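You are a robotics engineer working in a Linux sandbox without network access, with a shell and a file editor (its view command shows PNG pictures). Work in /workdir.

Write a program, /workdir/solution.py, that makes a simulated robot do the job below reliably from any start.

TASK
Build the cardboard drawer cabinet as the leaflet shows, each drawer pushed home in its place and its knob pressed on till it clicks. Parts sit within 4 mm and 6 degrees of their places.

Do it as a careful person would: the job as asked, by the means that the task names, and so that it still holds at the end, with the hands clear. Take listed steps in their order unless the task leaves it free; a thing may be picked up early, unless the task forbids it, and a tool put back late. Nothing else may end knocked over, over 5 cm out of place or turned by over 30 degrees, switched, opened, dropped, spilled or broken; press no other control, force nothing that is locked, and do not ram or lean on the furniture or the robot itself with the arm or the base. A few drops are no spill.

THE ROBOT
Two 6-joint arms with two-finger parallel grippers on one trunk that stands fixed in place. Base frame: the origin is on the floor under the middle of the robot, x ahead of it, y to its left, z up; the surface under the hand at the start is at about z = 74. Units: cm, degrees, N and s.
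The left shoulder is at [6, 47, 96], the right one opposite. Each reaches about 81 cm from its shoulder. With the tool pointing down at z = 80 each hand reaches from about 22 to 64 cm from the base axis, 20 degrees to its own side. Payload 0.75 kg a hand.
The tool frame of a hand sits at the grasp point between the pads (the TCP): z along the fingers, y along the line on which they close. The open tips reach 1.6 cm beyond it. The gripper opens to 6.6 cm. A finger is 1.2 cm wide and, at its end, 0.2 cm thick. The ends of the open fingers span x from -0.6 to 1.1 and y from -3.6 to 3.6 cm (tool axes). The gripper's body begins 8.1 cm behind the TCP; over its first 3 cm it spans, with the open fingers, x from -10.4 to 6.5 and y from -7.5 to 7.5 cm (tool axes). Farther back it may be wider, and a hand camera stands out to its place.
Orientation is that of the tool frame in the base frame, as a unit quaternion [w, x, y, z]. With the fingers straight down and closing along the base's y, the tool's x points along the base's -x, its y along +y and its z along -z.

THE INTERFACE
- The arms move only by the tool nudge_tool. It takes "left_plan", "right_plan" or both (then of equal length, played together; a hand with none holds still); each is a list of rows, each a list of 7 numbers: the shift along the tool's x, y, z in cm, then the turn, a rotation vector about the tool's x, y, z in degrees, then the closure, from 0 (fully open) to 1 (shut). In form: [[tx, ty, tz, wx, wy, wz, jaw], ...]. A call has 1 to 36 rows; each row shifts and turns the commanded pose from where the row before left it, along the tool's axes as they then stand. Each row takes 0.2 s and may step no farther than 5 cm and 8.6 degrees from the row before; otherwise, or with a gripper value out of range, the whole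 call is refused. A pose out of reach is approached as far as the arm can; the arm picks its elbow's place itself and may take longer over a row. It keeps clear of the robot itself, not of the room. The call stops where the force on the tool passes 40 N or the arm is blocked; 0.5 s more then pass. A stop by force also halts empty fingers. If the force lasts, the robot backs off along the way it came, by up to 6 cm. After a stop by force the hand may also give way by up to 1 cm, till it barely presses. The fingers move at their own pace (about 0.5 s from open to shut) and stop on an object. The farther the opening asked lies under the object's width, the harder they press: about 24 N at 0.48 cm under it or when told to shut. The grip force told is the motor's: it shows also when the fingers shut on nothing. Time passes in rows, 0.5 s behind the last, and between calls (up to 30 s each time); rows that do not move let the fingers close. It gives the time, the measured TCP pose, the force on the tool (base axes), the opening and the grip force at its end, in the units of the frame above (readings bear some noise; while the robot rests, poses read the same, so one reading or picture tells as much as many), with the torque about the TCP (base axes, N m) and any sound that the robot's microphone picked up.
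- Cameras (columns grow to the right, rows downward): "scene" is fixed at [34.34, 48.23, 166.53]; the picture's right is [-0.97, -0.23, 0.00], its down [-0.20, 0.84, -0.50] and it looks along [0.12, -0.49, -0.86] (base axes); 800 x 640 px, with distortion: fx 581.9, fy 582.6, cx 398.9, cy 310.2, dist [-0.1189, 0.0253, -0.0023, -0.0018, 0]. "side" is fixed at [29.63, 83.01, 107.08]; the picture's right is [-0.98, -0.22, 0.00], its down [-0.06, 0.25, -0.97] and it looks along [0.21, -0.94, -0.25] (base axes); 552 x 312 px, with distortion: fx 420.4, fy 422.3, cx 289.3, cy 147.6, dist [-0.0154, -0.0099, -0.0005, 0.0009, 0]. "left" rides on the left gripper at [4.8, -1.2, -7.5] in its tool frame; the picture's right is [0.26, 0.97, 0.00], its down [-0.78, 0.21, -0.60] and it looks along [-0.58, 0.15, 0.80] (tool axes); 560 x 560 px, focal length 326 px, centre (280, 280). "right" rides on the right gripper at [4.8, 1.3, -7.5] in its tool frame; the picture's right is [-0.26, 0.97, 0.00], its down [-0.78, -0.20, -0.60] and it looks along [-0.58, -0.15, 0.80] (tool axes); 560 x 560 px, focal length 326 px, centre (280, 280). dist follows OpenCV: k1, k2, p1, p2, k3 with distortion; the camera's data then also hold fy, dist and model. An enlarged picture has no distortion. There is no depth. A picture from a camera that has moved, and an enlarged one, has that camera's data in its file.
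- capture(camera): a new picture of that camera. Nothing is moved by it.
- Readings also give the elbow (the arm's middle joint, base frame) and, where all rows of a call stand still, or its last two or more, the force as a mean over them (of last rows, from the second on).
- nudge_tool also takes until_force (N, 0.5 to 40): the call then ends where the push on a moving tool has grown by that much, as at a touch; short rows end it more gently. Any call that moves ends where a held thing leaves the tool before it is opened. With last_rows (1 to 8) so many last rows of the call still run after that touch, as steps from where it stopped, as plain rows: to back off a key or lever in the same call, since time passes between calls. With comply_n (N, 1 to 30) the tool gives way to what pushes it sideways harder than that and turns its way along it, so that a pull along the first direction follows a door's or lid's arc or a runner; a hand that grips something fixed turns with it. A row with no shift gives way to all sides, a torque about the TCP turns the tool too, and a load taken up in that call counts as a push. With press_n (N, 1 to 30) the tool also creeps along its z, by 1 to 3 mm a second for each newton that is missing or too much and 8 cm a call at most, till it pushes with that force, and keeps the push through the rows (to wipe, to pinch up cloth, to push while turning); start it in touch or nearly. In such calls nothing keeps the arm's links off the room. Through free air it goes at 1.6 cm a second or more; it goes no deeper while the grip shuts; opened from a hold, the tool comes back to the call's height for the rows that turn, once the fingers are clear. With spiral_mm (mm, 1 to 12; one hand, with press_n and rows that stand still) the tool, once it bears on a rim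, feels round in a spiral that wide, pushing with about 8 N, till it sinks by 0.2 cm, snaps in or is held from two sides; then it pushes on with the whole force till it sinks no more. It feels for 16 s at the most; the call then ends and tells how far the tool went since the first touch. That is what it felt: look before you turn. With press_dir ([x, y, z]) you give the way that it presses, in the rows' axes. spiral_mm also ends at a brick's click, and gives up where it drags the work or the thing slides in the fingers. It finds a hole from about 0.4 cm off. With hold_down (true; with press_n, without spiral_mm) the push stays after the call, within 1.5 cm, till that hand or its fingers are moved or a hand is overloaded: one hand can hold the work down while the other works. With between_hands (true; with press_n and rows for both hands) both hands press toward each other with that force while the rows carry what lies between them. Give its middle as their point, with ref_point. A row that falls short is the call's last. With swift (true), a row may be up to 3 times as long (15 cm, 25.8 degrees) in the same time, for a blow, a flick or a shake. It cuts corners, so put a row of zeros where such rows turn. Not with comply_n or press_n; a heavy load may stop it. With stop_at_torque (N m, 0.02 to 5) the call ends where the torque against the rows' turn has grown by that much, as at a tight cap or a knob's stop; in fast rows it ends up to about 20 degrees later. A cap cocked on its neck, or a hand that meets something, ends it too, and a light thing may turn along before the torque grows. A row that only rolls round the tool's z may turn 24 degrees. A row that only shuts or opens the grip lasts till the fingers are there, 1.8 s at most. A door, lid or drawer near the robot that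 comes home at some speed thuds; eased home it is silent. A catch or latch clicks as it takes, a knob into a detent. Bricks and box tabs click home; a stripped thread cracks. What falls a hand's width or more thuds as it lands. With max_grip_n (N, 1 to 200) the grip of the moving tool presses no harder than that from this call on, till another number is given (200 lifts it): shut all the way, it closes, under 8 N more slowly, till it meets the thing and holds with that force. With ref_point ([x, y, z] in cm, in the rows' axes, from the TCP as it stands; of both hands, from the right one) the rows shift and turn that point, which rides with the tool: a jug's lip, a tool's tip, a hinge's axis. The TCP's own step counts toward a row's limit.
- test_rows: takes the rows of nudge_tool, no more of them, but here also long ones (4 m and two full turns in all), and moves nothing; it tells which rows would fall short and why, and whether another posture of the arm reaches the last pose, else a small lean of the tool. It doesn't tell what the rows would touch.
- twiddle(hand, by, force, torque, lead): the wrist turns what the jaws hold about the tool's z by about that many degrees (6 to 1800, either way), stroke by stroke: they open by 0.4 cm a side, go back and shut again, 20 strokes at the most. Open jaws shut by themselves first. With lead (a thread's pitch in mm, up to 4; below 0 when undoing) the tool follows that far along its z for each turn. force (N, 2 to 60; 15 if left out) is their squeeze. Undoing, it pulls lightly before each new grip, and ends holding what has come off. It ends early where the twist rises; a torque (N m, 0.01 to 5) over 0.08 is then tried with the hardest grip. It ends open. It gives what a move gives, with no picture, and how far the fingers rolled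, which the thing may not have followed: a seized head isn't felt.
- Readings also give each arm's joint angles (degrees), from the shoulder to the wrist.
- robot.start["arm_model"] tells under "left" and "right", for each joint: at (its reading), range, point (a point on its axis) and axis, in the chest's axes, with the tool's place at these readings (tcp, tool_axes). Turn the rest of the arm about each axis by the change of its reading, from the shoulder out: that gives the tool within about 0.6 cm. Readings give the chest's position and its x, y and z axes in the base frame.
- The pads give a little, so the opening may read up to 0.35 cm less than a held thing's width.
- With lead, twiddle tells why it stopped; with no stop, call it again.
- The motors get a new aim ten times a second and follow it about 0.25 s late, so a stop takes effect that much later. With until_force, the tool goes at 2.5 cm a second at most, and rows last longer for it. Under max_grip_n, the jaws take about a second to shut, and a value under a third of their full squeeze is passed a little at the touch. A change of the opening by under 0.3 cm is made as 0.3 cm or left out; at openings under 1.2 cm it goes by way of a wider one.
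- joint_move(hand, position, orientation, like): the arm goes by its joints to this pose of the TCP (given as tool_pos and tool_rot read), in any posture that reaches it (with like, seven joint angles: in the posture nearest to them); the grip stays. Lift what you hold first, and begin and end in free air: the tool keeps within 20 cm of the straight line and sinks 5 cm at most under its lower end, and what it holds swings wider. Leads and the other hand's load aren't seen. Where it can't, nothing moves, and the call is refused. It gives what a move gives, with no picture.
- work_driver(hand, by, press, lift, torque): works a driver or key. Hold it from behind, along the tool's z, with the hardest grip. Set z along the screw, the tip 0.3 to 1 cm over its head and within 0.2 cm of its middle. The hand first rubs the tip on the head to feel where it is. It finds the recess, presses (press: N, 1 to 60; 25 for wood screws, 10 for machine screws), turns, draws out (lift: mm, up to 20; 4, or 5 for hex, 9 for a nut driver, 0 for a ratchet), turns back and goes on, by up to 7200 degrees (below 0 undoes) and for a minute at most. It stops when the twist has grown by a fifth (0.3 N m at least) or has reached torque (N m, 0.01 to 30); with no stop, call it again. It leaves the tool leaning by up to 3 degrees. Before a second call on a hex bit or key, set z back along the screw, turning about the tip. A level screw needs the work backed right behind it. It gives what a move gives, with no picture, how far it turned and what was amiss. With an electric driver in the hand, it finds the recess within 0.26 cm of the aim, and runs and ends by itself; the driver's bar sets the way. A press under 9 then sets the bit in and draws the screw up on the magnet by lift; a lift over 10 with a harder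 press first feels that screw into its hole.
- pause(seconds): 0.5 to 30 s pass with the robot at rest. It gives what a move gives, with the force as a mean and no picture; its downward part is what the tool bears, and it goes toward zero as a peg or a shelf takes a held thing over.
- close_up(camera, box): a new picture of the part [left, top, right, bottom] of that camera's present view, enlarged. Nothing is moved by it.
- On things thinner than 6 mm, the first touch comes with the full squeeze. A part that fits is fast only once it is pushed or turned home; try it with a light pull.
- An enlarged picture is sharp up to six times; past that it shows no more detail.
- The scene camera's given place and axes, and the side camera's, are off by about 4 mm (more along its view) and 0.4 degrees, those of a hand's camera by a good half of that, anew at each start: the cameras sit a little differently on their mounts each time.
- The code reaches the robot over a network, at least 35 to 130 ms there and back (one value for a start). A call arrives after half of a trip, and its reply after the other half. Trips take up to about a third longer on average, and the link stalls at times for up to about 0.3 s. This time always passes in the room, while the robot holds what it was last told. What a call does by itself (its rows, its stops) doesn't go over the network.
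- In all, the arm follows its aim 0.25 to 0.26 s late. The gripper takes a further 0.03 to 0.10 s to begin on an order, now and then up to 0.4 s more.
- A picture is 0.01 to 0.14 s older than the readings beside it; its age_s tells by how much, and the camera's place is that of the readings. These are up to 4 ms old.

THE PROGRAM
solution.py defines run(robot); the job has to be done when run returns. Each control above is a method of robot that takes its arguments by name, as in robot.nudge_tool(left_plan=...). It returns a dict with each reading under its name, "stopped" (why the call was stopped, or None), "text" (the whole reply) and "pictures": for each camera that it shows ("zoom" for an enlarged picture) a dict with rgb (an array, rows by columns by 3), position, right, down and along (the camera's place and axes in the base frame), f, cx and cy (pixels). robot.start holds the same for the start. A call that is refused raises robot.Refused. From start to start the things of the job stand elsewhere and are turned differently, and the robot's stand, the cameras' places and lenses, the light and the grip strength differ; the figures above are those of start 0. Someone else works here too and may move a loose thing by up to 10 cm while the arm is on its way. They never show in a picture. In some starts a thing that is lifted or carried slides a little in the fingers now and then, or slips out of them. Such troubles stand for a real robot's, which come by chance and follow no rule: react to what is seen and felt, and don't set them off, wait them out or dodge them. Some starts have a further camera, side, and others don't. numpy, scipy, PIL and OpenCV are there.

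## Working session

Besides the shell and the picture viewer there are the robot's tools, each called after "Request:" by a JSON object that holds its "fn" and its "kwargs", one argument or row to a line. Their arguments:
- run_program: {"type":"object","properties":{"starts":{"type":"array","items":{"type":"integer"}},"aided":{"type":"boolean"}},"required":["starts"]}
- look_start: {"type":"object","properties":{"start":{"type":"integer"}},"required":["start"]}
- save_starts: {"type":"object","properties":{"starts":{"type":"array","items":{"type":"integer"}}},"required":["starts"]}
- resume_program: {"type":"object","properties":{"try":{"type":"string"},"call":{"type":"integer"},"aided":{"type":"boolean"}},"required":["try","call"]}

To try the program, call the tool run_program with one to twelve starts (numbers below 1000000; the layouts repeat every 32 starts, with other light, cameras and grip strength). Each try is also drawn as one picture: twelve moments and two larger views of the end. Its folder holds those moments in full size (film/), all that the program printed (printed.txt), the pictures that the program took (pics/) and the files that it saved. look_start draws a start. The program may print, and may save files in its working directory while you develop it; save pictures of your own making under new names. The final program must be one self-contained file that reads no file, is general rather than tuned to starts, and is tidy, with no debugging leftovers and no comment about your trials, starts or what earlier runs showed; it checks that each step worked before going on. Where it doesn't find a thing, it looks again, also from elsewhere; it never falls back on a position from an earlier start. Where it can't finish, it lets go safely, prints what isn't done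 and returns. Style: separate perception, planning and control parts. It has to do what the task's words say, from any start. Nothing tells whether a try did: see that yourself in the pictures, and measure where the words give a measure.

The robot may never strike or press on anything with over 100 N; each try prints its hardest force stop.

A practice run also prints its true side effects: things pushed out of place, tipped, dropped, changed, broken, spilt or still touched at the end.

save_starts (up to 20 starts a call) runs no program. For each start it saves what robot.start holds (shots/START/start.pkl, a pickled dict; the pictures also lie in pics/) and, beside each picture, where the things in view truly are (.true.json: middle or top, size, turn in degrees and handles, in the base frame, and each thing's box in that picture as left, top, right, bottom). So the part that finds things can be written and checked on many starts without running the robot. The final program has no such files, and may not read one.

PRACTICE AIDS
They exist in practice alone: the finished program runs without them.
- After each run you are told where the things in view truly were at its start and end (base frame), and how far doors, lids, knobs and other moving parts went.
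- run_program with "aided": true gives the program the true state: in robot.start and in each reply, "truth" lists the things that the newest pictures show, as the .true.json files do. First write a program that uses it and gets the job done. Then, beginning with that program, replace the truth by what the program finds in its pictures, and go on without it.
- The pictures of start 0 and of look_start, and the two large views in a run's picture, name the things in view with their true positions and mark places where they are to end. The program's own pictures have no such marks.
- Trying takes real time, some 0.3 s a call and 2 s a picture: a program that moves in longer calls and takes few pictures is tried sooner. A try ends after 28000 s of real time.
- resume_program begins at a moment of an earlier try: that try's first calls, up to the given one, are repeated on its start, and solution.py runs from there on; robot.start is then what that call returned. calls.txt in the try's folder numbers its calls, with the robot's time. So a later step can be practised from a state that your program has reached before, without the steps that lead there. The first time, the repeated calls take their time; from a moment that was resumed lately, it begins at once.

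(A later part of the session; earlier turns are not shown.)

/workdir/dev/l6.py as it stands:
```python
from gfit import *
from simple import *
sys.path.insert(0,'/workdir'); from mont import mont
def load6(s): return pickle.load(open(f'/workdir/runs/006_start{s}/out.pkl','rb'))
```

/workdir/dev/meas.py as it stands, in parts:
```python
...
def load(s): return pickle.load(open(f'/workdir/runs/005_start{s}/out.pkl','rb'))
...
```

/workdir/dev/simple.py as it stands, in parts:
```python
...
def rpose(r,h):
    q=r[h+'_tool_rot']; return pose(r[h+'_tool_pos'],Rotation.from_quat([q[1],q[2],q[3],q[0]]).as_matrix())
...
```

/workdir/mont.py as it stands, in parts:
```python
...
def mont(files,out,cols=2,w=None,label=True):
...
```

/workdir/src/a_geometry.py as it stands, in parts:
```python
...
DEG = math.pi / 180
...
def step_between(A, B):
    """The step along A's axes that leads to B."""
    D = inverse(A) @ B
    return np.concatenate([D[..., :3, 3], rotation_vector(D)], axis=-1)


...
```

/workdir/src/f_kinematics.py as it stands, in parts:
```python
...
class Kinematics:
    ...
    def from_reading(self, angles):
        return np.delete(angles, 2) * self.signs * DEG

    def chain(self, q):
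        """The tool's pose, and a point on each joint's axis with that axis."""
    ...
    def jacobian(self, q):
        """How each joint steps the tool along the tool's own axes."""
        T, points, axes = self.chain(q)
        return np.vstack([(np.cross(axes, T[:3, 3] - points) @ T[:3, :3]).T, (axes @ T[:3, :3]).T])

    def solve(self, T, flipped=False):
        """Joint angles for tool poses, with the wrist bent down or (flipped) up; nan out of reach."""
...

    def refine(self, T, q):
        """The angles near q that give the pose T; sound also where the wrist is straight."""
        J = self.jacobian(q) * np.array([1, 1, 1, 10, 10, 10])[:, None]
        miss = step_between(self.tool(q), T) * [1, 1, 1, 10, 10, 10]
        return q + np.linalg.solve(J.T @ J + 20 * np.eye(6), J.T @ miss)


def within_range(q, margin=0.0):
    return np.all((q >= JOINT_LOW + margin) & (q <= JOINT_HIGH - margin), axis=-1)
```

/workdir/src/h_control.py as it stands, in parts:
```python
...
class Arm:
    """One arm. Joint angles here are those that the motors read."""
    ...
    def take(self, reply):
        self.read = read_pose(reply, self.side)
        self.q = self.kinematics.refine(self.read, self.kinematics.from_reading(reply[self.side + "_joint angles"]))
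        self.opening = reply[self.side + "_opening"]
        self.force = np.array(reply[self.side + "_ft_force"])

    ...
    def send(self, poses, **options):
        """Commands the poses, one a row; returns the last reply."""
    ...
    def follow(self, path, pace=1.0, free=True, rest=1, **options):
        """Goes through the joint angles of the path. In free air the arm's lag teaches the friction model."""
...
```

```bash
cd /workdir && head -42 runs/007_start0/printed.txt | cut -c1-210
```

```text
every row is in reach
go t 6.4 eq [ 0.2   0.58 -0.67 -0.63  0.54  0.17] exyz [ 0.05  0.04 -0.21] lead [-0.1  -0.18  0.37  0.83 -0.99 -0.52] [ 1.  1. -1.  1. -1. -1.] None
 settle 0.286 t None eq [ 0.15  0.33 -0.06 -0.22 -0.11  0.13] exyz [-0.04  0.06 -0.28] lead [-0.42 -1.84  1.14  1.05 -0.88 -0.48] [-1. -1.  1.  1. -1. -1.] None
 settle 0.264 t None eq [-0.02 -0.36  0.63 -0.16 -0.03  0.18] exyz [-0.1  -0.24 -0.01] lead [-0.4  -1.48  0.52  1.15 -0.32 -0.54] [-1. -1.  1.  1.  1. -1.] None
 settle 0.133 t None eq [-0.21 -0.31  0.5   0.36 -0.34  0.08] exyz [ 0.01 -0.11  0.03] lead [-0.22  0.2  -0.28  0.72 -0.01 -0.41] [-1.  1. -1.  1.  1. -1.] None
 settle 0.181 t None eq [-0.02  0.22 -0.16 -0.32  0.13 -0.07] exyz [ 0.1  -0.07 -0.13] lead [-0.   -0.02 -0.07  0.71 -0.26 -0.31] [ 1.  1. -1. -1.  1. -1.] None
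 pause t 14.9 eq [-0.01  0.31 -0.37 -0.32  0.23 -0.06] exyz [ 0.12 -0.02 -0.11] lead [-0.02 -0.11  0.13  0.71 -0.36 -0.33] [ 1.  1. -1. -1.  1. -1.] None
 down t 16.9 eq [ 0.   -0.02  0.04 -0.   -0.15 -0.06] exyz [0.02 0.03 0.  ] lead [-0.01  0.08  0.67  0.89 -0.74 -0.31] [ 1.  1.  1.  1. -1. -1.] None
go t 21.8 eq [ 0.05  1.16 -0.79 -0.37  0.52 -0.29] exyz [ 0.1  -0.01 -0.65] lead [ 0.08 -0.25  0.32  0.76 -0.38 -0.44] [ 1.  1. -1. -1.  1. -1.] None
 settle 0.173 t None eq [-0.09  0.12  0.05  0.13 -0.38  0.12] exyz [ 0.08  0.05 -0.14] lead [-0.11 -1.91  1.02  0.81 -0.64 -0.1 ] [-1. -1.  1.  1. -1.  1.] None
 settle 0.184 t None eq [ 0.02 -0.2   0.04  0.06 -0.18  0.15] exyz [0.01 0.07 0.16] lead [ 0.08 -1.71  0.27  0.68 -0.16 -0.13] [ 1. -1. -1. -1.  1.  1.] None
 settle 0.181 t None eq [ 0.   -0.24  0.09  0.1  -0.06  0.13] exyz [-0.03  0.02  0.17] lead [ 0.09  0.04  0.19  0.59 -0.14 -0.1 ] [ 1.  1. -1. -1.  1.  1.] None
 settle 0.065 t None eq [ 0.    0.03  0.04  0.1  -0.04  0.14] exyz [-0.04  0.01 -0.05] lead [ 0.09  0.02  0.18  0.53 -0.19 -0.11] [ 1.  1. -1. -1.  1.  1.] None
 pause t 30.2 eq [-0.    0.11 -0.01  0.15 -0.01  0.12] exyz [-0.04  0.02 -0.1 ] lead [ 0.09 -0.06  0.24  0.49 -0.22 -0.1 ] [ 1.  1. -1. -1.  1.  1.] None
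 down t 32.2 eq [ 0.13  0.22  0.12 -0.1   0.05  0.14] exyz [-0.13 -0.04 -0.26] lead [-0.04 -0.18  0.85  0.64 -0.66 -0.59] [ 1.  1.  1. -1. -1. -1.] None
go t 36.9 eq [-0.3   0.68  0.04 -0.34 -0.08 -0.3 ] exyz [ 0.23 -0.32 -0.64] lead [ 0.07  0.24 -0.34  0.73 -0.4  -0.34] [ 1.  1. -1.  1. -1. -1.] None
 settle 0.145 t None eq [ 0.01  0.23 -0.53 -0.04  0.32  0.36] exyz [0.09 0.09 0.06] lead [ 0.06 -1.64  0.18  0.76 -0.27 -0.3 ] [ 1. -1. -1.  1.  1.  1.] None
 settle 0.039 t None eq [ 0.01 -0.15  0.29  0.06 -0.34 -0.01] exyz [-0.03  0.01 -0.01] lead [ 0.06 -1.48  0.41  0.65 -0.09 -0.35] [ 1. -1.  1.  1. -1. -1.] None
 down t 40.8 eq [-0.03  0.37 -0.38  0.16  0.48  0.  ] exyz [-0.03 -0.   -0.15] lead [-0.01 -0.09  0.81  0.44 -0.68 -0.35] [ 0.13  1.    1.   -0.15 -1.   -1.  ] None
go t 45.1 eq [-0.12  0.28  0.65 -0.08  0.33  0.17] exyz [-0.25 -0.46 -0.56] lead [ 0.16  0.33 -0.55  0.44 -0.33 -0.03] [ 1.  1. -1. -1. -1.  1.] None
 settle 0.140 t None eq [-0.01 -0.38  0.4  -0.06 -0.35  0.24] exyz [-0.02 -0.06  0.12] lead [ 0.17 -0.93 -0.94  0.67  0.02 -0.1 ] [ 1. -1. -1.  1. -1.  1.] None
 settle 0.139 t None eq [ 0.13 -0.13  0.06 -0.03 -0.19 -0.08] exyz [-0.04  0.1   0.08] lead [ 0.03  0.48 -0.86  0.64  0.23 -0.07] [ 1.  1. -1.  1.  1. -1.] None
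 settle 0.122 t None eq [-0.03  0.15 -0.37  0.04  0.23 -0.03] exyz [0.08 0.07 0.06] lead [-0.14  0.29 -0.46  0.59 -0.02 -0.14] [-1.  1. -1.  1.  1. -1.] None
 settle 0.132 t None eq [ 0.02  0.17 -0.4   0.04  0.25  0.  ] exyz [0.06 0.1  0.06] lead [ 0.05 -1.14  0.35  0.62 -0.4  -0.16] [ 0.83 -1.    1.    1.   -1.   -1.  ] None
 down t 51.0 eq [ 0.05  0.09 -0.09 -0.24  0.05  0.05] exyz [ 0.04 -0.01 -0.03] lead [-0.1   0.2   0.5   0.65 -0.43 -0.13] [-0.24  1.    1.   -1.   -1.    1.  ] None
go t 55.7 eq [-0.11  0.05 -0.03 -0.6   0.32  0.19] exyz [ 0.08 -0.24 -0.09] lead [ 0.16  0.37 -0.45  1.08 -0.51 -0.64] [ 1.  1. -1.  1. -1. -1.] None
 settle 0.298 t None eq [ 0.08  0.02  0.46  0.45 -0.4  -0.14] exyz [-0.19  0.05 -0.22] lead [ 0.09 -1.06  0.13  0.63 -0.1  -0.3 ] [ 1. -1.  1.  1. -1. -1.] None
 settle 0.094 t None eq [-0.03 -0.02  0.21  0.24 -0.17 -0.52] exyz [-0.05 -0.01 -0.07] lead [-0.08 -1.02 -0.69  0.41  0.33 -0.05] [-1. -1. -1. -1.  1. -1.] None
 settle 0.148 t None eq [ 0.   -0.   -0.28  0.04  0.49 -0.5 ] exyz [-0.03  0.03  0.13] lead [ 0.11  0.1  -0.34  0.38 -0.17  0.35] [ 1.   0.6 -1.  -1.   1.   1. ] None
 settle 0.096 t None eq [ 0.01  0.02  0.1  -0.18 -0.26  0.42] exyz [ 0.06 -0.02 -0.06] lead [ 0.11  0.07  0.11  0.61 -0.12 -0.  ] [ 1.   0.6  1.  -1.  -1.   1. ] None
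 down t 61.5 eq [ 0.1   0.01 -0.07 -0.11 -0.1   0.61] exyz [0.01 0.08 0.03] lead [-0.04  0.37  0.2   0.98 -0.09 -0.9 ] [ 0.46  1.    1.    1.   -1.   -1.  ] None
go t 66.5 eq [-0.36  0.66  0.01 -0.14  0.2  -0.22] exyz [ 0.17 -0.36 -0.62] lead [ 0.26 -0.13 -0.26  0.39 -0.32  0.31] [ 1.  1. -1. -1. -1.  1.] None
 settle 0.202 t None eq [ 0.09  0.2   0.04 -0.04 -0.33  0.27] exyz [-0.03  0.11 -0.17] lead [ 0.16 -1.67 -0.29  0.81  0.02  0.05] [ 1. -1. -1.  1. -1.  1.] None
 settle 0.115 t None eq [ 0.06 -0.07  0.02  0.07 -0.16  0.14] exyz [-0.03  0.09  0.06] lead [-0.1  -1.59 -0.3   0.69  0.33 -0.58] [-1. -1. -1.  1.  1. -1.] None
 settle 0.087 t None eq [ 0.01 -0.01 -0.17  0.21  0.36 -0.13] exyz [-0.06  0.01  0.06] lead [-0.11 -0.11 -0.1   0.6  -0.04 -0.3 ] [-1.  1. -1.  1.  1. -1.] None
 settle 0.062 t None eq [ 0.02  0.04 -0.07 -0.2   0.14 -0.27] exyz [ 0.02 -0.03  0.  ] lead [-0.11 -0.16  0.52  0.52 -0.31 -0.28] [-1.  1.  1. -1. -1. -1.] None
 down t 72.3 eq [-0.06 -0.38  0.05 -0.36  0.12  0.6 ] exyz [ 0.1  -0.1   0.31] lead [-0.05  0.24  0.47  0.83 -0.39 -0.36] [-1.  1.  1. -1. -1.  1.] None
go t 76.8 eq [-0.09  0.22  0.13 -0.23  0.23 -0.08] exyz [-0.03 -0.22 -0.27] lead [ 0.02  0.24 -0.31  0.84 -0.34 -0.62] [ 1.  1. -1.  1. -1. -1.] None
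 settle 0.118 t None eq [-0.04  0.25 -0.29 -0.05  0.13 -0.13] exyz [ 0.1   0.03 -0.05] lead [ 0.06 -1.49 -0.02  0.89 -0.47 -0.57] [ 1. -1. -1.  1. -1. -1.] None
 settle 0.241 t None eq [-0.05 -0.24  0.05 -0.   -0.36 -0.14] exyz [0.12 0.05 0.2 ] lead [ 0.09 -1.32  0.52  0.83 -0.05 -0.58] [ 1. -1.  1.  1. -1. -1.] None
 settle 0.194 t None eq [ 0.    0.14 -0.03  0.18  0.4  -0.5 ] exyz [-0.13 -0.05 -0.11] lead [ 0.11  0.14 -0.1   0.67 -0.23 -0.22] [ 1.  1. -1.  1.  1. -1.] None
 settle 0.185 t None eq [ 0.06 -0.22 -0.    0.03  0.23  0.14] exyz [-0.08  0.    0.17] lead [ 0.06 -1.23  0.53  0.52 -0.47 -0.08] [ 1. -1.  1. -1. -1.  1.] None
```

```bash
cd /workdir && python - <<'E'
s=open('src/f_kinematics.py').read()
a=s.index('    def refine('); b=s.index('\n\ndef within_range')
s=s[:a]+'''    def refine(self, q, T, elbow):
        """The angles near the coarsely read q that agree best with the read tool pose and elbow."""
        tool, points, axes = self.chain(q)
        swing = np.cross(axes, points[2] - points).T * [1, 1, 0, 0, 0, 0]
        weights = np.array([1, 1, 1, 5, 5, 5, 1, 1, 1])
        J = np.vstack([self.jacobian(q), swing]) * weights[:, None]
        miss = np.concatenate([step_between(tool, T), elbow - points[2]]) * weights
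        return q + np.linalg.solve(J.T @ J + 36 * np.eye(6), J.T @ miss)
'''+s[b:]
open('src/f_kinematics.py','w').write(s)
s=open('src/h_control.py').read()
s=s.replace('self.kinematics.refine(self.read, self.kinematics.from_reading(reply[self.side + "_joint angles"]))','self.kinematics.refine(self.kinematics.from_reading(reply[self.side + "_joint angles"]), self.read, reply[self.side + "_elbow"])')
open('src/h_control.py','w').write(s)
E
cd dev && python -c "
from l6 import *
np.set_printoptions(linewidth=200,suppress=True,precision=3)
o=load6(0); R=[]
for e in o['log'][1:]:
    h=e['h']; K=Kinematics(h,o['start']); q0=K.from_reading(e['r'][h+'_joint angles']); T=rpose(e['r'],h); q=K.refine(q0,T,e['r'][h+'_elbow'])
    R.append([*((q-q0)/DEG),*step_between(K.tool(q),T)*[1,1,1,57,57,57],*(K.chain(q)[1][2]-e['r'][h+'_elbow'])])
print(np.mean(R,0),np.std(R,0),sep='\n')
"
cd .. && cat > solution.py <<'E'
import sys,pickle
sys.path.insert(0,'/workdir/dev'); sys.path.insert(0,'/workdir/src')
from h_control import *
from simple import tool
def run(robot):
    L,R=Arm(robot,'left'),Arm(robot,'right'); K=R.kinematics; log=[]
    L.follow([L.kinematics.solve(tool((30,40,105),-10,0))])
    q0=K.solve(tool((38,-8,90),50,5)); R.follow([q0]); qc=R.command.copy()
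    first=robot.start['truth'][0]['centre'][1]>-5
    for j,st in ((1,.15),(2,.12)) if first else ((0,.07),(3,.1),(4,.1)):
        for sg,n in ((1,16),(-1,24),(1,20)):
            for i in range(n):
                qc[j]+=sg*st*DEG; r=R.send([K.tool(qc)]); log.append((j,r['time_s'],qc.copy(),R.q.copy(),R.force))
    pickle.dump(log,open('out.pkl','wb'))
E
```

```text
[ 0.003 -0.076  0.113 -0.007 -0.043  0.016 -0.001 -0.     0.004 -0.006 -0.024  0.022  0.008 -0.002 -0.003]
[0.053 0.051 0.083 0.097 0.072 0.039 0.004 0.005 0.006 0.085 0.065 0.056 0.021 0.02  0.028]
```

Request:
{"fn": "run_program", "kwargs": {
  "starts": [0,19]
}}

```text
start 0: the program crashed; ended at 6 s after 2 calls; force stops 0; side effects: none; picture: runs/008_start0/film.png
truly, at the start (base frame, cm): cabinet plinth middle [54.2, -1.8, 75.7], turned 26.0 degrees; cabinet wall middle [53.8, 36.9, 77.4], turned -90.0 degrees; cabinet wall middle [53.8, 33.0, 77.4], turned -90.0 degrees; cabinet wall middle [53.8, 29.1, 77.4], turned -90.0 degrees; cabinet wall middle [53.8, 25.2, 77.4], turned -90.0 degrees; cabinet wall middle [53.8, 21.3, 77.4], turned -90.0 degrees; cabinet wall middle [53.8, 17.4, 77.4], turned -90.0 degrees; cabinet wall middle [53.8, 13.5, 77.4], turned -90.0 degrees; cabinet back middle [63.8, 25.2, 80.5], turned -90.0 degrees; cabinet deck middle [64.1, -28.7, 75.8], turned 102.0 degrees; cabinet roof middle [40.7, 25.2, 76.3], turned -90.0 degrees; wide blue drawer middle [50.9, -39.8, 79.1], turned -88.0 degrees; wide green drawer middle [50.4, -27.8, 79.1], turned -88.0 degrees; narrow red drawer middle [42.6, -34.1, 79.1], turned -88.0 degrees; narrow yellow drawer middle [45.7, -50.2, 78.8], turned -170.0 degrees; narrow white drawer middle [42.3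, -23.3, 79.1], turned -127.0 degrees
truly, at the end (base frame, cm): cabinet plinth middle [54.2, -1.8, 75.7], turned 26.0 degrees; cabinet wall middle [53.8, 36.9, 77.4], turned -90.0 degrees; cabinet wall middle [53.8, 33.0, 77.4], turned -90.0 degrees; cabinet wall middle [53.8, 29.1, 77.4], turned -90.0 degrees; cabinet wall middle [53.8, 25.2, 77.4], turned -90.0 degrees; cabinet wall middle [53.8, 21.3, 77.4], turned -90.0 degrees; cabinet wall middle [53.8, 17.4, 77.4], turned -90.0 degrees; cabinet wall middle [53.8, 13.5, 77.4], turned -90.0 degrees; cabinet back middle [63.8, 25.2, 80.5], turned -90.0 degrees; cabinet deck middle [64.1, -28.7, 75.8], turned 102.0 degrees; cabinet roof middle [40.7, 25.2, 76.3], turned -90.0 degrees; wide blue drawer middle [50.9, -39.8, 79.1], turned -88.0 degrees; wide green drawer middle [50.4, -27.8, 79.1], turned -88.0 degrees; narrow red drawer middle [42.6, -34.1, 79.1], turned -88.0 degrees; narrow yellow drawer middle [45.7, -50.2, 78.8], turned -170.0 degrees; narrow white drawer middle [42.3, -23.3, 79.1], turned -127.0 degrees
Traceback (most recent call last):
  File "solution.py", line 9, in run
    first=robot.start['truth'][0]['centre'][1]>-5
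          ~~~~~~~~~~~^^^^^^^^^
KeyError: 'truth'

start 19: the program crashed; ended at 6 s after 2 calls; force stops 0; side effects: none; picture: runs/008_start19/film.png
truly, at the start (base frame, cm): cabinet plinth middle [51.9, -13.7, 75.7], turned -147.0 degrees; cabinet wall middle [47.1, 31.1, 77.4], turned -92.0 degrees; cabinet wall middle [47.0, 27.3, 77.4], turned -92.0 degrees; cabinet wall middle [46.8, 23.4, 77.4], turned -92.0 degrees; cabinet wall middle [46.6, 19.5, 77.4], turned -92.0 degrees; cabinet wall middle [46.5, 15.6, 77.4], turned -92.0 degrees; cabinet wall middle [46.3, 11.7, 77.4], turned -92.0 degrees; cabinet wall middle [46.1, 7.8, 77.4], turned -92.0 degrees; cabinet back middle [56.6, 19.0, 80.5], turned -92.0 degrees; cabinet deck middle [59.6, -45.2, 75.8], turned -63.0 degrees; cabinet roof middle [33.4, 18.6, 76.3], turned -89.0 degrees; wide blue drawer middle [46.3, -47.1, 79.1], turned -90.0 degrees; wide green drawer middle [46.4, -35.1, 79.1], turned -90.0 degrees; narrow red drawer middle [38.3, -41.1, 79.1], turned -90.0 degrees; narrow yellow drawer middle [38.3, -54.8, 79.1], turned -160.0 degrees; narrow white drawer middle [38.4, -31.9, 79.1], turned -90.0 degrees
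truly, at the end (base frame, cm): cabinet plinth middle [51.9, -13.7, 75.7], turned -147.0 degrees; cabinet wall middle [47.1, 31.1, 77.4], turned -92.0 degrees; cabinet wall middle [47.0, 27.3, 77.4], turned -92.0 degrees; cabinet wall middle [46.8, 23.4, 77.4], turned -92.0 degrees; cabinet wall middle [46.6, 19.5, 77.4], turned -92.0 degrees; cabinet wall middle [46.5, 15.6, 77.4], turned -92.0 degrees; cabinet wall middle [46.3, 11.7, 77.4], turned -92.0 degrees; cabinet wall middle [46.1, 7.8, 77.4], turned -92.0 degrees; cabinet back middle [56.6, 19.0, 80.5], turned -92.0 degrees; cabinet deck middle [59.6, -45.2, 75.8], turned -63.0 degrees; cabinet roof middle [33.4, 18.6, 76.3], turned -89.0 degrees; wide blue drawer middle [46.3, -47.1, 79.1], turned -90.0 degrees; wide green drawer middle [46.4, -35.1, 79.1], turned -90.0 degrees; narrow red drawer middle [38.3, -41.1, 79.1], turned -90.0 degrees; narrow yellow drawer middle [38.3, -54.8, 79.1], turned -160.0 degrees; narrow white drawer middle [38.4, -31.9, 79.1], turned -90.0 degrees
Traceback (most recent call last):
  File "solution.py", line 9, in run
    first=robot.start['truth'][0]['centre'][1]>-5
          ~~~~~~~~~~~^^^^^^^^^
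KeyError: 'truth'
```

Request:
{"fn": "run_program", "kwargs": {
  "starts": [0,19],
  "aided": true
}}

```text
start 0: the program ran to its end; ended at 97 s after 122 calls; force stops 0; side effects: none; picture: runs/009_start0/film.png
truly, at the start (base frame, cm): cabinet plinth middle [54.2, -1.8, 75.7], turned 26.0 degrees; cabinet wall middle [53.8, 36.9, 77.4], turned -90.0 degrees; cabinet wall middle [53.8, 33.0, 77.4], turned -90.0 degrees; cabinet wall middle [53.8, 29.1, 77.4], turned -90.0 degrees; cabinet wall middle [53.8, 25.2, 77.4], turned -90.0 degrees; cabinet wall middle [53.8, 21.3, 77.4], turned -90.0 degrees; cabinet wall middle [53.8, 17.4, 77.4], turned -90.0 degrees; cabinet wall middle [53.8, 13.5, 77.4], turned -90.0 degrees; cabinet back middle [63.8, 25.2, 80.5], turned -90.0 degrees; cabinet deck middle [64.1, -28.7, 75.8], turned 102.0 degrees; cabinet roof middle [40.7, 25.2, 76.3], turned -90.0 degrees; wide blue drawer middle [50.9, -39.8, 79.1], turned -88.0 degrees; wide green drawer middle [50.4, -27.8, 79.1], turned -88.0 degrees; narrow red drawer middle [42.6, -34.1, 79.1], turned -88.0 degrees; narrow yellow drawer middle [45.7, -50.2, 78.8], turned -170.0 degrees; narrow white drawer middle [42.3, -23.3, 79.1], turned -127.0 degrees
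truly, at the end (base frame, cm): cabinet plinth middle [54.2, -1.8, 75.7], turned 26.0 degrees; cabinet wall middle [53.8, 36.9, 77.4], turned -90.0 degrees; cabinet wall middle [53.8, 33.0, 77.4], turned -90.0 degrees; cabinet wall middle [53.8, 29.1, 77.4], turned -90.0 degrees; cabinet wall middle [53.8, 25.2, 77.4], turned -90.0 degrees; cabinet wall middle [53.8, 21.3, 77.4], turned -90.0 degrees; cabinet wall middle [53.8, 17.4, 77.4], turned -90.0 degrees; cabinet wall middle [53.8, 13.5, 77.4], turned -90.0 degrees; cabinet back middle [63.8, 25.2, 80.5], turned -90.0 degrees; cabinet deck middle [64.1, -28.7, 75.8], turned 102.0 degrees; cabinet roof middle [40.7, 25.2, 76.3], turned -90.0 degrees; wide blue drawer middle [50.9, -39.8, 79.1], turned -88.0 degrees; wide green drawer middle [50.4, -27.8, 79.1], turned -88.0 degrees; narrow red drawer middle [42.6, -34.1, 79.1], turned -88.0 degrees; narrow yellow drawer middle [45.7, -50.2, 78.8], turned -170.0 degrees; narrow white drawer middle [42.3, -23.3, 79.1], turned -127.0 degrees

start 19: the program ran to its end; ended at 150 s after 182 calls; force stops 0; side effects: none; picture: runs/009_start19/film.png
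truly, at the start (base frame, cm): cabinet plinth middle [51.9, -13.7, 75.7], turned -147.0 degrees; cabinet wall middle [47.1, 31.1, 77.4], turned -92.0 degrees; cabinet wall middle [47.0, 27.3, 77.4], turned -92.0 degrees; cabinet wall middle [46.8, 23.4, 77.4], turned -92.0 degrees; cabinet wall middle [46.6, 19.5, 77.4], turned -92.0 degrees; cabinet wall middle [46.5, 15.6, 77.4], turned -92.0 degrees; cabinet wall middle [46.3, 11.7, 77.4], turned -92.0 degrees; cabinet wall middle [46.1, 7.8, 77.4], turned -92.0 degrees; cabinet back middle [56.6, 19.0, 80.5], turned -92.0 degrees; cabinet deck middle [59.6, -45.2, 75.8], turned -63.0 degrees; cabinet roof middle [33.4, 18.6, 76.3], turned -89.0 degrees; wide blue drawer middle [46.3, -47.1, 79.1], turned -90.0 degrees; wide green drawer middle [46.4, -35.1, 79.1], turned -90.0 degrees; narrow red drawer middle [38.3, -41.1, 79.1], turned -90.0 degrees; narrow yellow drawer middle [38.3, -54.8, 79.1], turned -160.0 degrees; narrow white drawer middle [38.4, -31.9, 79.1], turned -90.0 degrees
truly, at the end (base frame, cm): cabinet plinth middle [51.9, -13.7, 75.7], turned -147.0 degrees; cabinet wall middle [47.1, 31.1, 77.4], turned -92.0 degrees; cabinet wall middle [47.0, 27.3, 77.4], turned -92.0 degrees; cabinet wall middle [46.8, 23.4, 77.4], turned -92.0 degrees; cabinet wall middle [46.6, 19.5, 77.4], turned -92.0 degrees; cabinet wall middle [46.5, 15.6, 77.4], turned -92.0 degrees; cabinet wall middle [46.3, 11.7, 77.4], turned -92.0 degrees; cabinet wall middle [46.1, 7.8, 77.4], turned -92.0 degrees; cabinet back middle [56.6, 19.0, 80.5], turned -92.0 degrees; cabinet deck middle [59.6, -45.2, 75.8], turned -63.0 degrees; cabinet roof middle [33.4, 18.6, 76.3], turned -89.0 degrees; wide blue drawer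 middle [46.3, -47.1, 79.1], turned -90.0 degrees; wide green drawer middle [46.4, -35.1, 79.1], turned -90.0 degrees; narrow red drawer middle [38.3, -41.1, 79.1], turned -90.0 degrees; narrow yellow drawer middle [38.3, -54.8, 79.1], turned -160.0 degrees; narrow white drawer middle [38.4, -31.9, 79.1], turned -90.0 degrees
```

```bash
cd /workdir && cat > dev/plot.py <<'E'
import numpy as np,cv2
def plot(series,w=800,h=330,title=''):
    im=np.full((h,w,3),255,np.uint8); A=np.concatenate([np.array(s) for s in series]); lo,hi=A.min(0),A.max(0); hi=np.maximum(hi,lo+1e-6)
    f=lambda p:((p[0]-lo[0])/(hi[0]-lo[0])*(w-60)+50,h-20-(p[1]-lo[1])/(hi[1]-lo[1])*(h-40))
    for k,s in enumerate(series):
        c=[(200,0,0),(0,0,220),(0,150,0),(0,140,220),(150,0,150),(90,90,90)][k%6]; P=np.array([f(p) for p in s]).astype(np.int32)
        cv2.polylines(im,[P],False,c,1,cv2.LINE_AA)
        for p in P: cv2.circle(im,tuple(map(int,p)),2,c,-1)
    for y in np.linspace(lo[1],hi[1],5): cv2.putText(im,'%.2f'%y,(2,int(f((lo[0],y))[1])),0,.4,0)
    for x in np.linspace(lo[0],hi[0],6): cv2.putText(im,'%.2f'%x,(int(f((x,lo[1]))[0])-15,h-4),0,.4,0)
    cv2.putText(im,title,(60,14),0,.5,0); return im
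E
cd dev && python -c "
from l6 import *
from plot import plot
ims=[]
for s in (0,19):
    log=pickle.load(open(f'/workdir/runs/009_start{s}/out.pkl','rb'))
    for j in sorted({e[0] for e in log}):
        L=[e for e in log if e[0]==j]; C=np.array([e[2] for e in L])/DEG; Q=np.array([e[3] for e in L])/DEG
        ims.append(plot([np.column_stack([C[:,j]-C[0,j],Q[:,j]-C[0,j]])],520,330,'joint %d vs cmd'%j))
        ims.append(plot([np.column_stack([np.arange(len(L)),Q[:,k]-C[:,k]]) for k in range(6)],520,330,'err all'))
mont(ims,'/workdir/v/a.png',2,520)
"
```

```text
(no output)
```

View /workdir/v/a.png

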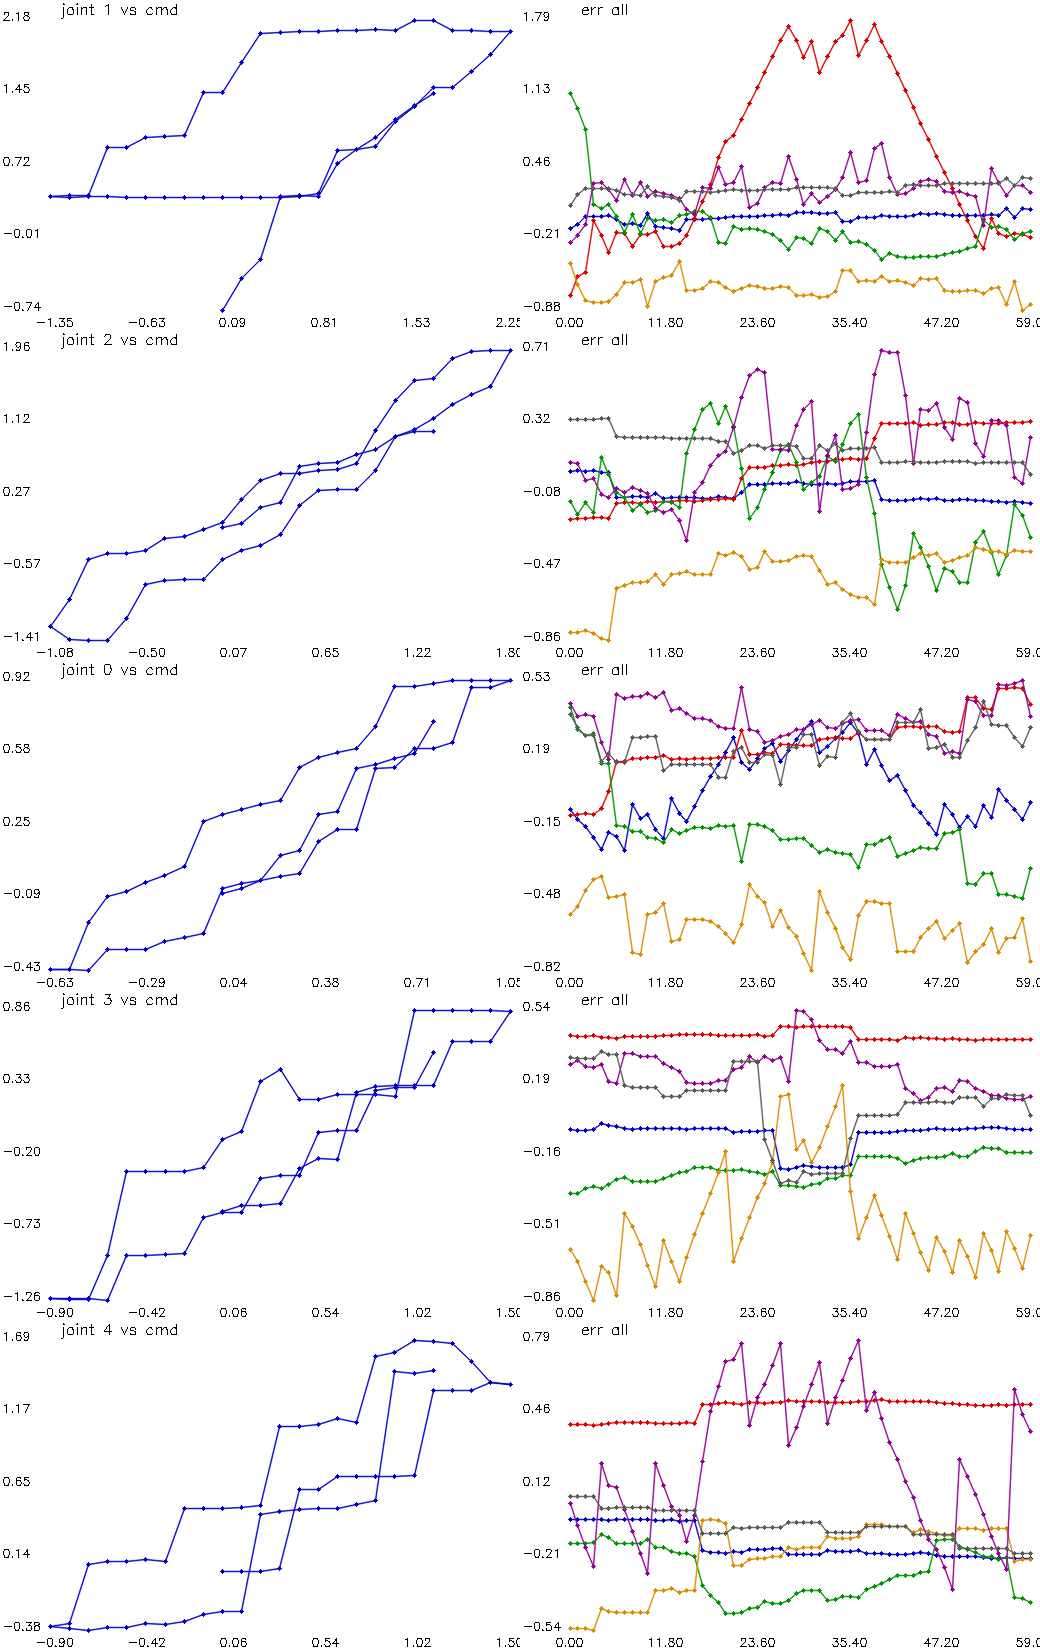

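```bash
cd /workdir && sed -i 's/r=R.send(\[K.tool(qc)\])/r=R.send([K.tool(qc)@turn(Z,2.0),K.tool(qc)])/; s/((1,16),(-1,24),(1,20))/((1,14),(-1,22),(1,18))/' solution.py && cat > dev/pl9.py <<'E'
from l6 import *
from plot import plot
ims=[]
for s in (0,19):
    log=pickle.load(open(f'/workdir/runs/{sys.argv[1]}_start{s}/out.pkl','rb'))
    for j in sorted({e[0] for e in log}):
        L=[e for e in log if e[0]==j]; C=np.array([e[2] for e in L])/DEG; Q=np.array([e[3] for e in L])/DEG
        ims.append(plot([np.column_stack([C[:,j]-C[0,j],Q[:,j]-C[0,j]])],480,240,'joint %d vs cmd'%j))
        ims.append(plot([np.column_stack([np.arange(len(L)),Q[:,k]-C[:,k]]) for k in range(6)],480,240,'err all'))
mont(ims,'/workdir/v/a.png',2,480)
E
```

```text
(no output)
```

Request:
{"fn": "run_program", "kwargs": {
  "starts": [0,19],
  "aided": true
}}

```text
start 0: the program ran to its end; ended at 111 s after 110 calls; force stops 0; side effects: none; picture: runs/010_start0/film.png
truly, at the start (base frame, cm): cabinet plinth middle [54.2, -1.8, 75.7], turned 26.0 degrees; cabinet wall middle [53.8, 36.9, 77.4], turned -90.0 degrees; cabinet wall middle [53.8, 33.0, 77.4], turned -90.0 degrees; cabinet wall middle [53.8, 29.1, 77.4], turned -90.0 degrees; cabinet wall middle [53.8, 25.2, 77.4], turned -90.0 degrees; cabinet wall middle [53.8, 21.3, 77.4], turned -90.0 degrees; cabinet wall middle [53.8, 17.4, 77.4], turned -90.0 degrees; cabinet wall middle [53.8, 13.5, 77.4], turned -90.0 degrees; cabinet back middle [63.8, 25.2, 80.5], turned -90.0 degrees; cabinet deck middle [64.1, -28.7, 75.8], turned 102.0 degrees; cabinet roof middle [40.7, 25.2, 76.3], turned -90.0 degrees; wide blue drawer middle [50.9, -39.8, 79.1], turned -88.0 degrees; wide green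 drawer middle [50.4, -27.8, 79.1], turned -88.0 degrees; narrow red drawer middle [42.6, -34.1, 79.1], turned -88.0 degrees; narrow yellow drawer middle [45.7, -50.2, 78.8], turned -170.0 degrees; narrow white drawer middle [42.3, -23.3, 79.1], turned -127.0 degrees
truly, at the end (base frame, cm): cabinet plinth middle [54.2, -1.8, 75.7], turned 26.0 degrees; cabinet wall middle [53.8, 36.9, 77.4], turned -90.0 degrees; cabinet wall middle [53.8, 33.0, 77.4], turned -90.0 degrees; cabinet wall middle [53.8, 29.1, 77.4], turned -90.0 degrees; cabinet wall middle [53.8, 25.2, 77.4], turned -90.0 degrees; cabinet wall middle [53.8, 21.3, 77.4], turned -90.0 degrees; cabinet wall middle [53.8, 17.4, 77.4], turned -90.0 degrees; cabinet wall middle [53.8, 13.5, 77.4], turned -90.0 degrees; cabinet back middle [63.8, 25.2, 80.5], turned -90.0 degrees; cabinet deck middle [64.1, -28.7, 75.8], turned 102.0 degrees; cabinet roof middle [40.7, 25.2, 76.3], turned -90.0 degrees; wide blue drawer middle [50.9, -39.8, 79.1], turned -88.0 degrees; wide green drawer middle [50.4, -27.8, 79.1], turned -88.0 degrees; narrow red drawer middle [42.6, -34.1, 79.1], turned -88.0 degrees; narrow yellow drawer middle [45.7, -50.2, 78.8], turned -170.0 degrees; narrow white drawer middle [42.3, -23.3, 79.1], turned -127.0 degrees

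start 19: the program ran to its end; ended at 169 s after 164 calls; force stops 0; side effects: none; picture: runs/010_start19/film.png
truly, at the start (base frame, cm): cabinet plinth middle [51.9, -13.7, 75.7], turned -147.0 degrees; cabinet wall middle [47.1, 31.1, 77.4], turned -92.0 degrees; cabinet wall middle [47.0, 27.3, 77.4], turned -92.0 degrees; cabinet wall middle [46.8, 23.4, 77.4], turned -92.0 degrees; cabinet wall middle [46.6, 19.5, 77.4], turned -92.0 degrees; cabinet wall middle [46.5, 15.6, 77.4], turned -92.0 degrees; cabinet wall middle [46.3, 11.7, 77.4], turned -92.0 degrees; cabinet wall middle [46.1, 7.8, 77.4], turned -92.0 degrees; cabinet back middle [56.6, 19.0, 80.5], turned -92.0 degrees; cabinet deck middle [59.6, -45.2, 75.8], turned -63.0 degrees; cabinet roof middle [33.4, 18.6, 76.3], turned -89.0 degrees; wide blue drawer middle [46.3, -47.1, 79.1], turned -90.0 degrees; wide green drawer middle [46.4, -35.1, 79.1], turned -90.0 degrees; narrow red drawer middle [38.3, -41.1, 79.1], turned -90.0 degrees; narrow yellow drawer middle [38.3, -54.8, 79.1], turned -160.0 degrees; narrow white drawer middle [38.4, -31.9, 79.1], turned -90.0 degrees
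truly, at the end (base frame, cm): cabinet plinth middle [51.9, -13.7, 75.7], turned -147.0 degrees; cabinet wall middle [47.1, 31.1, 77.4], turned -92.0 degrees; cabinet wall middle [47.0, 27.3, 77.4], turned -92.0 degrees; cabinet wall middle [46.8, 23.4, 77.4], turned -92.0 degrees; cabinet wall middle [46.6, 19.5, 77.4], turned -92.0 degrees; cabinet wall middle [46.5, 15.6, 77.4], turned -92.0 degrees; cabinet wall middle [46.3, 11.7, 77.4], turned -92.0 degrees; cabinet wall middle [46.1, 7.8, 77.4], turned -92.0 degrees; cabinet back middle [56.6, 19.0, 80.5], turned -92.0 degrees; cabinet deck middle [59.6, -45.2, 75.8], turned -63.0 degrees; cabinet roof middle [33.4, 18.6, 76.3], turned -89.0 degrees; wide blue drawer middle [46.3, -47.1, 79.1], turned -90.0 degrees; wide green drawer middle [46.4, -35.1, 79.1], turned -90.0 degrees; narrow red drawer middle [38.3, -41.1, 79.1], turned -90.0 degrees; narrow yellow drawer middle [38.3, -54.8, 79.1], turned -160.0 degrees; narrow white drawer middle [38.4, -31.9, 79.1], turned -90.0 degrees
```

```bash
cd /workdir/dev && python pl9.py 010
```

```text
(no output)
```

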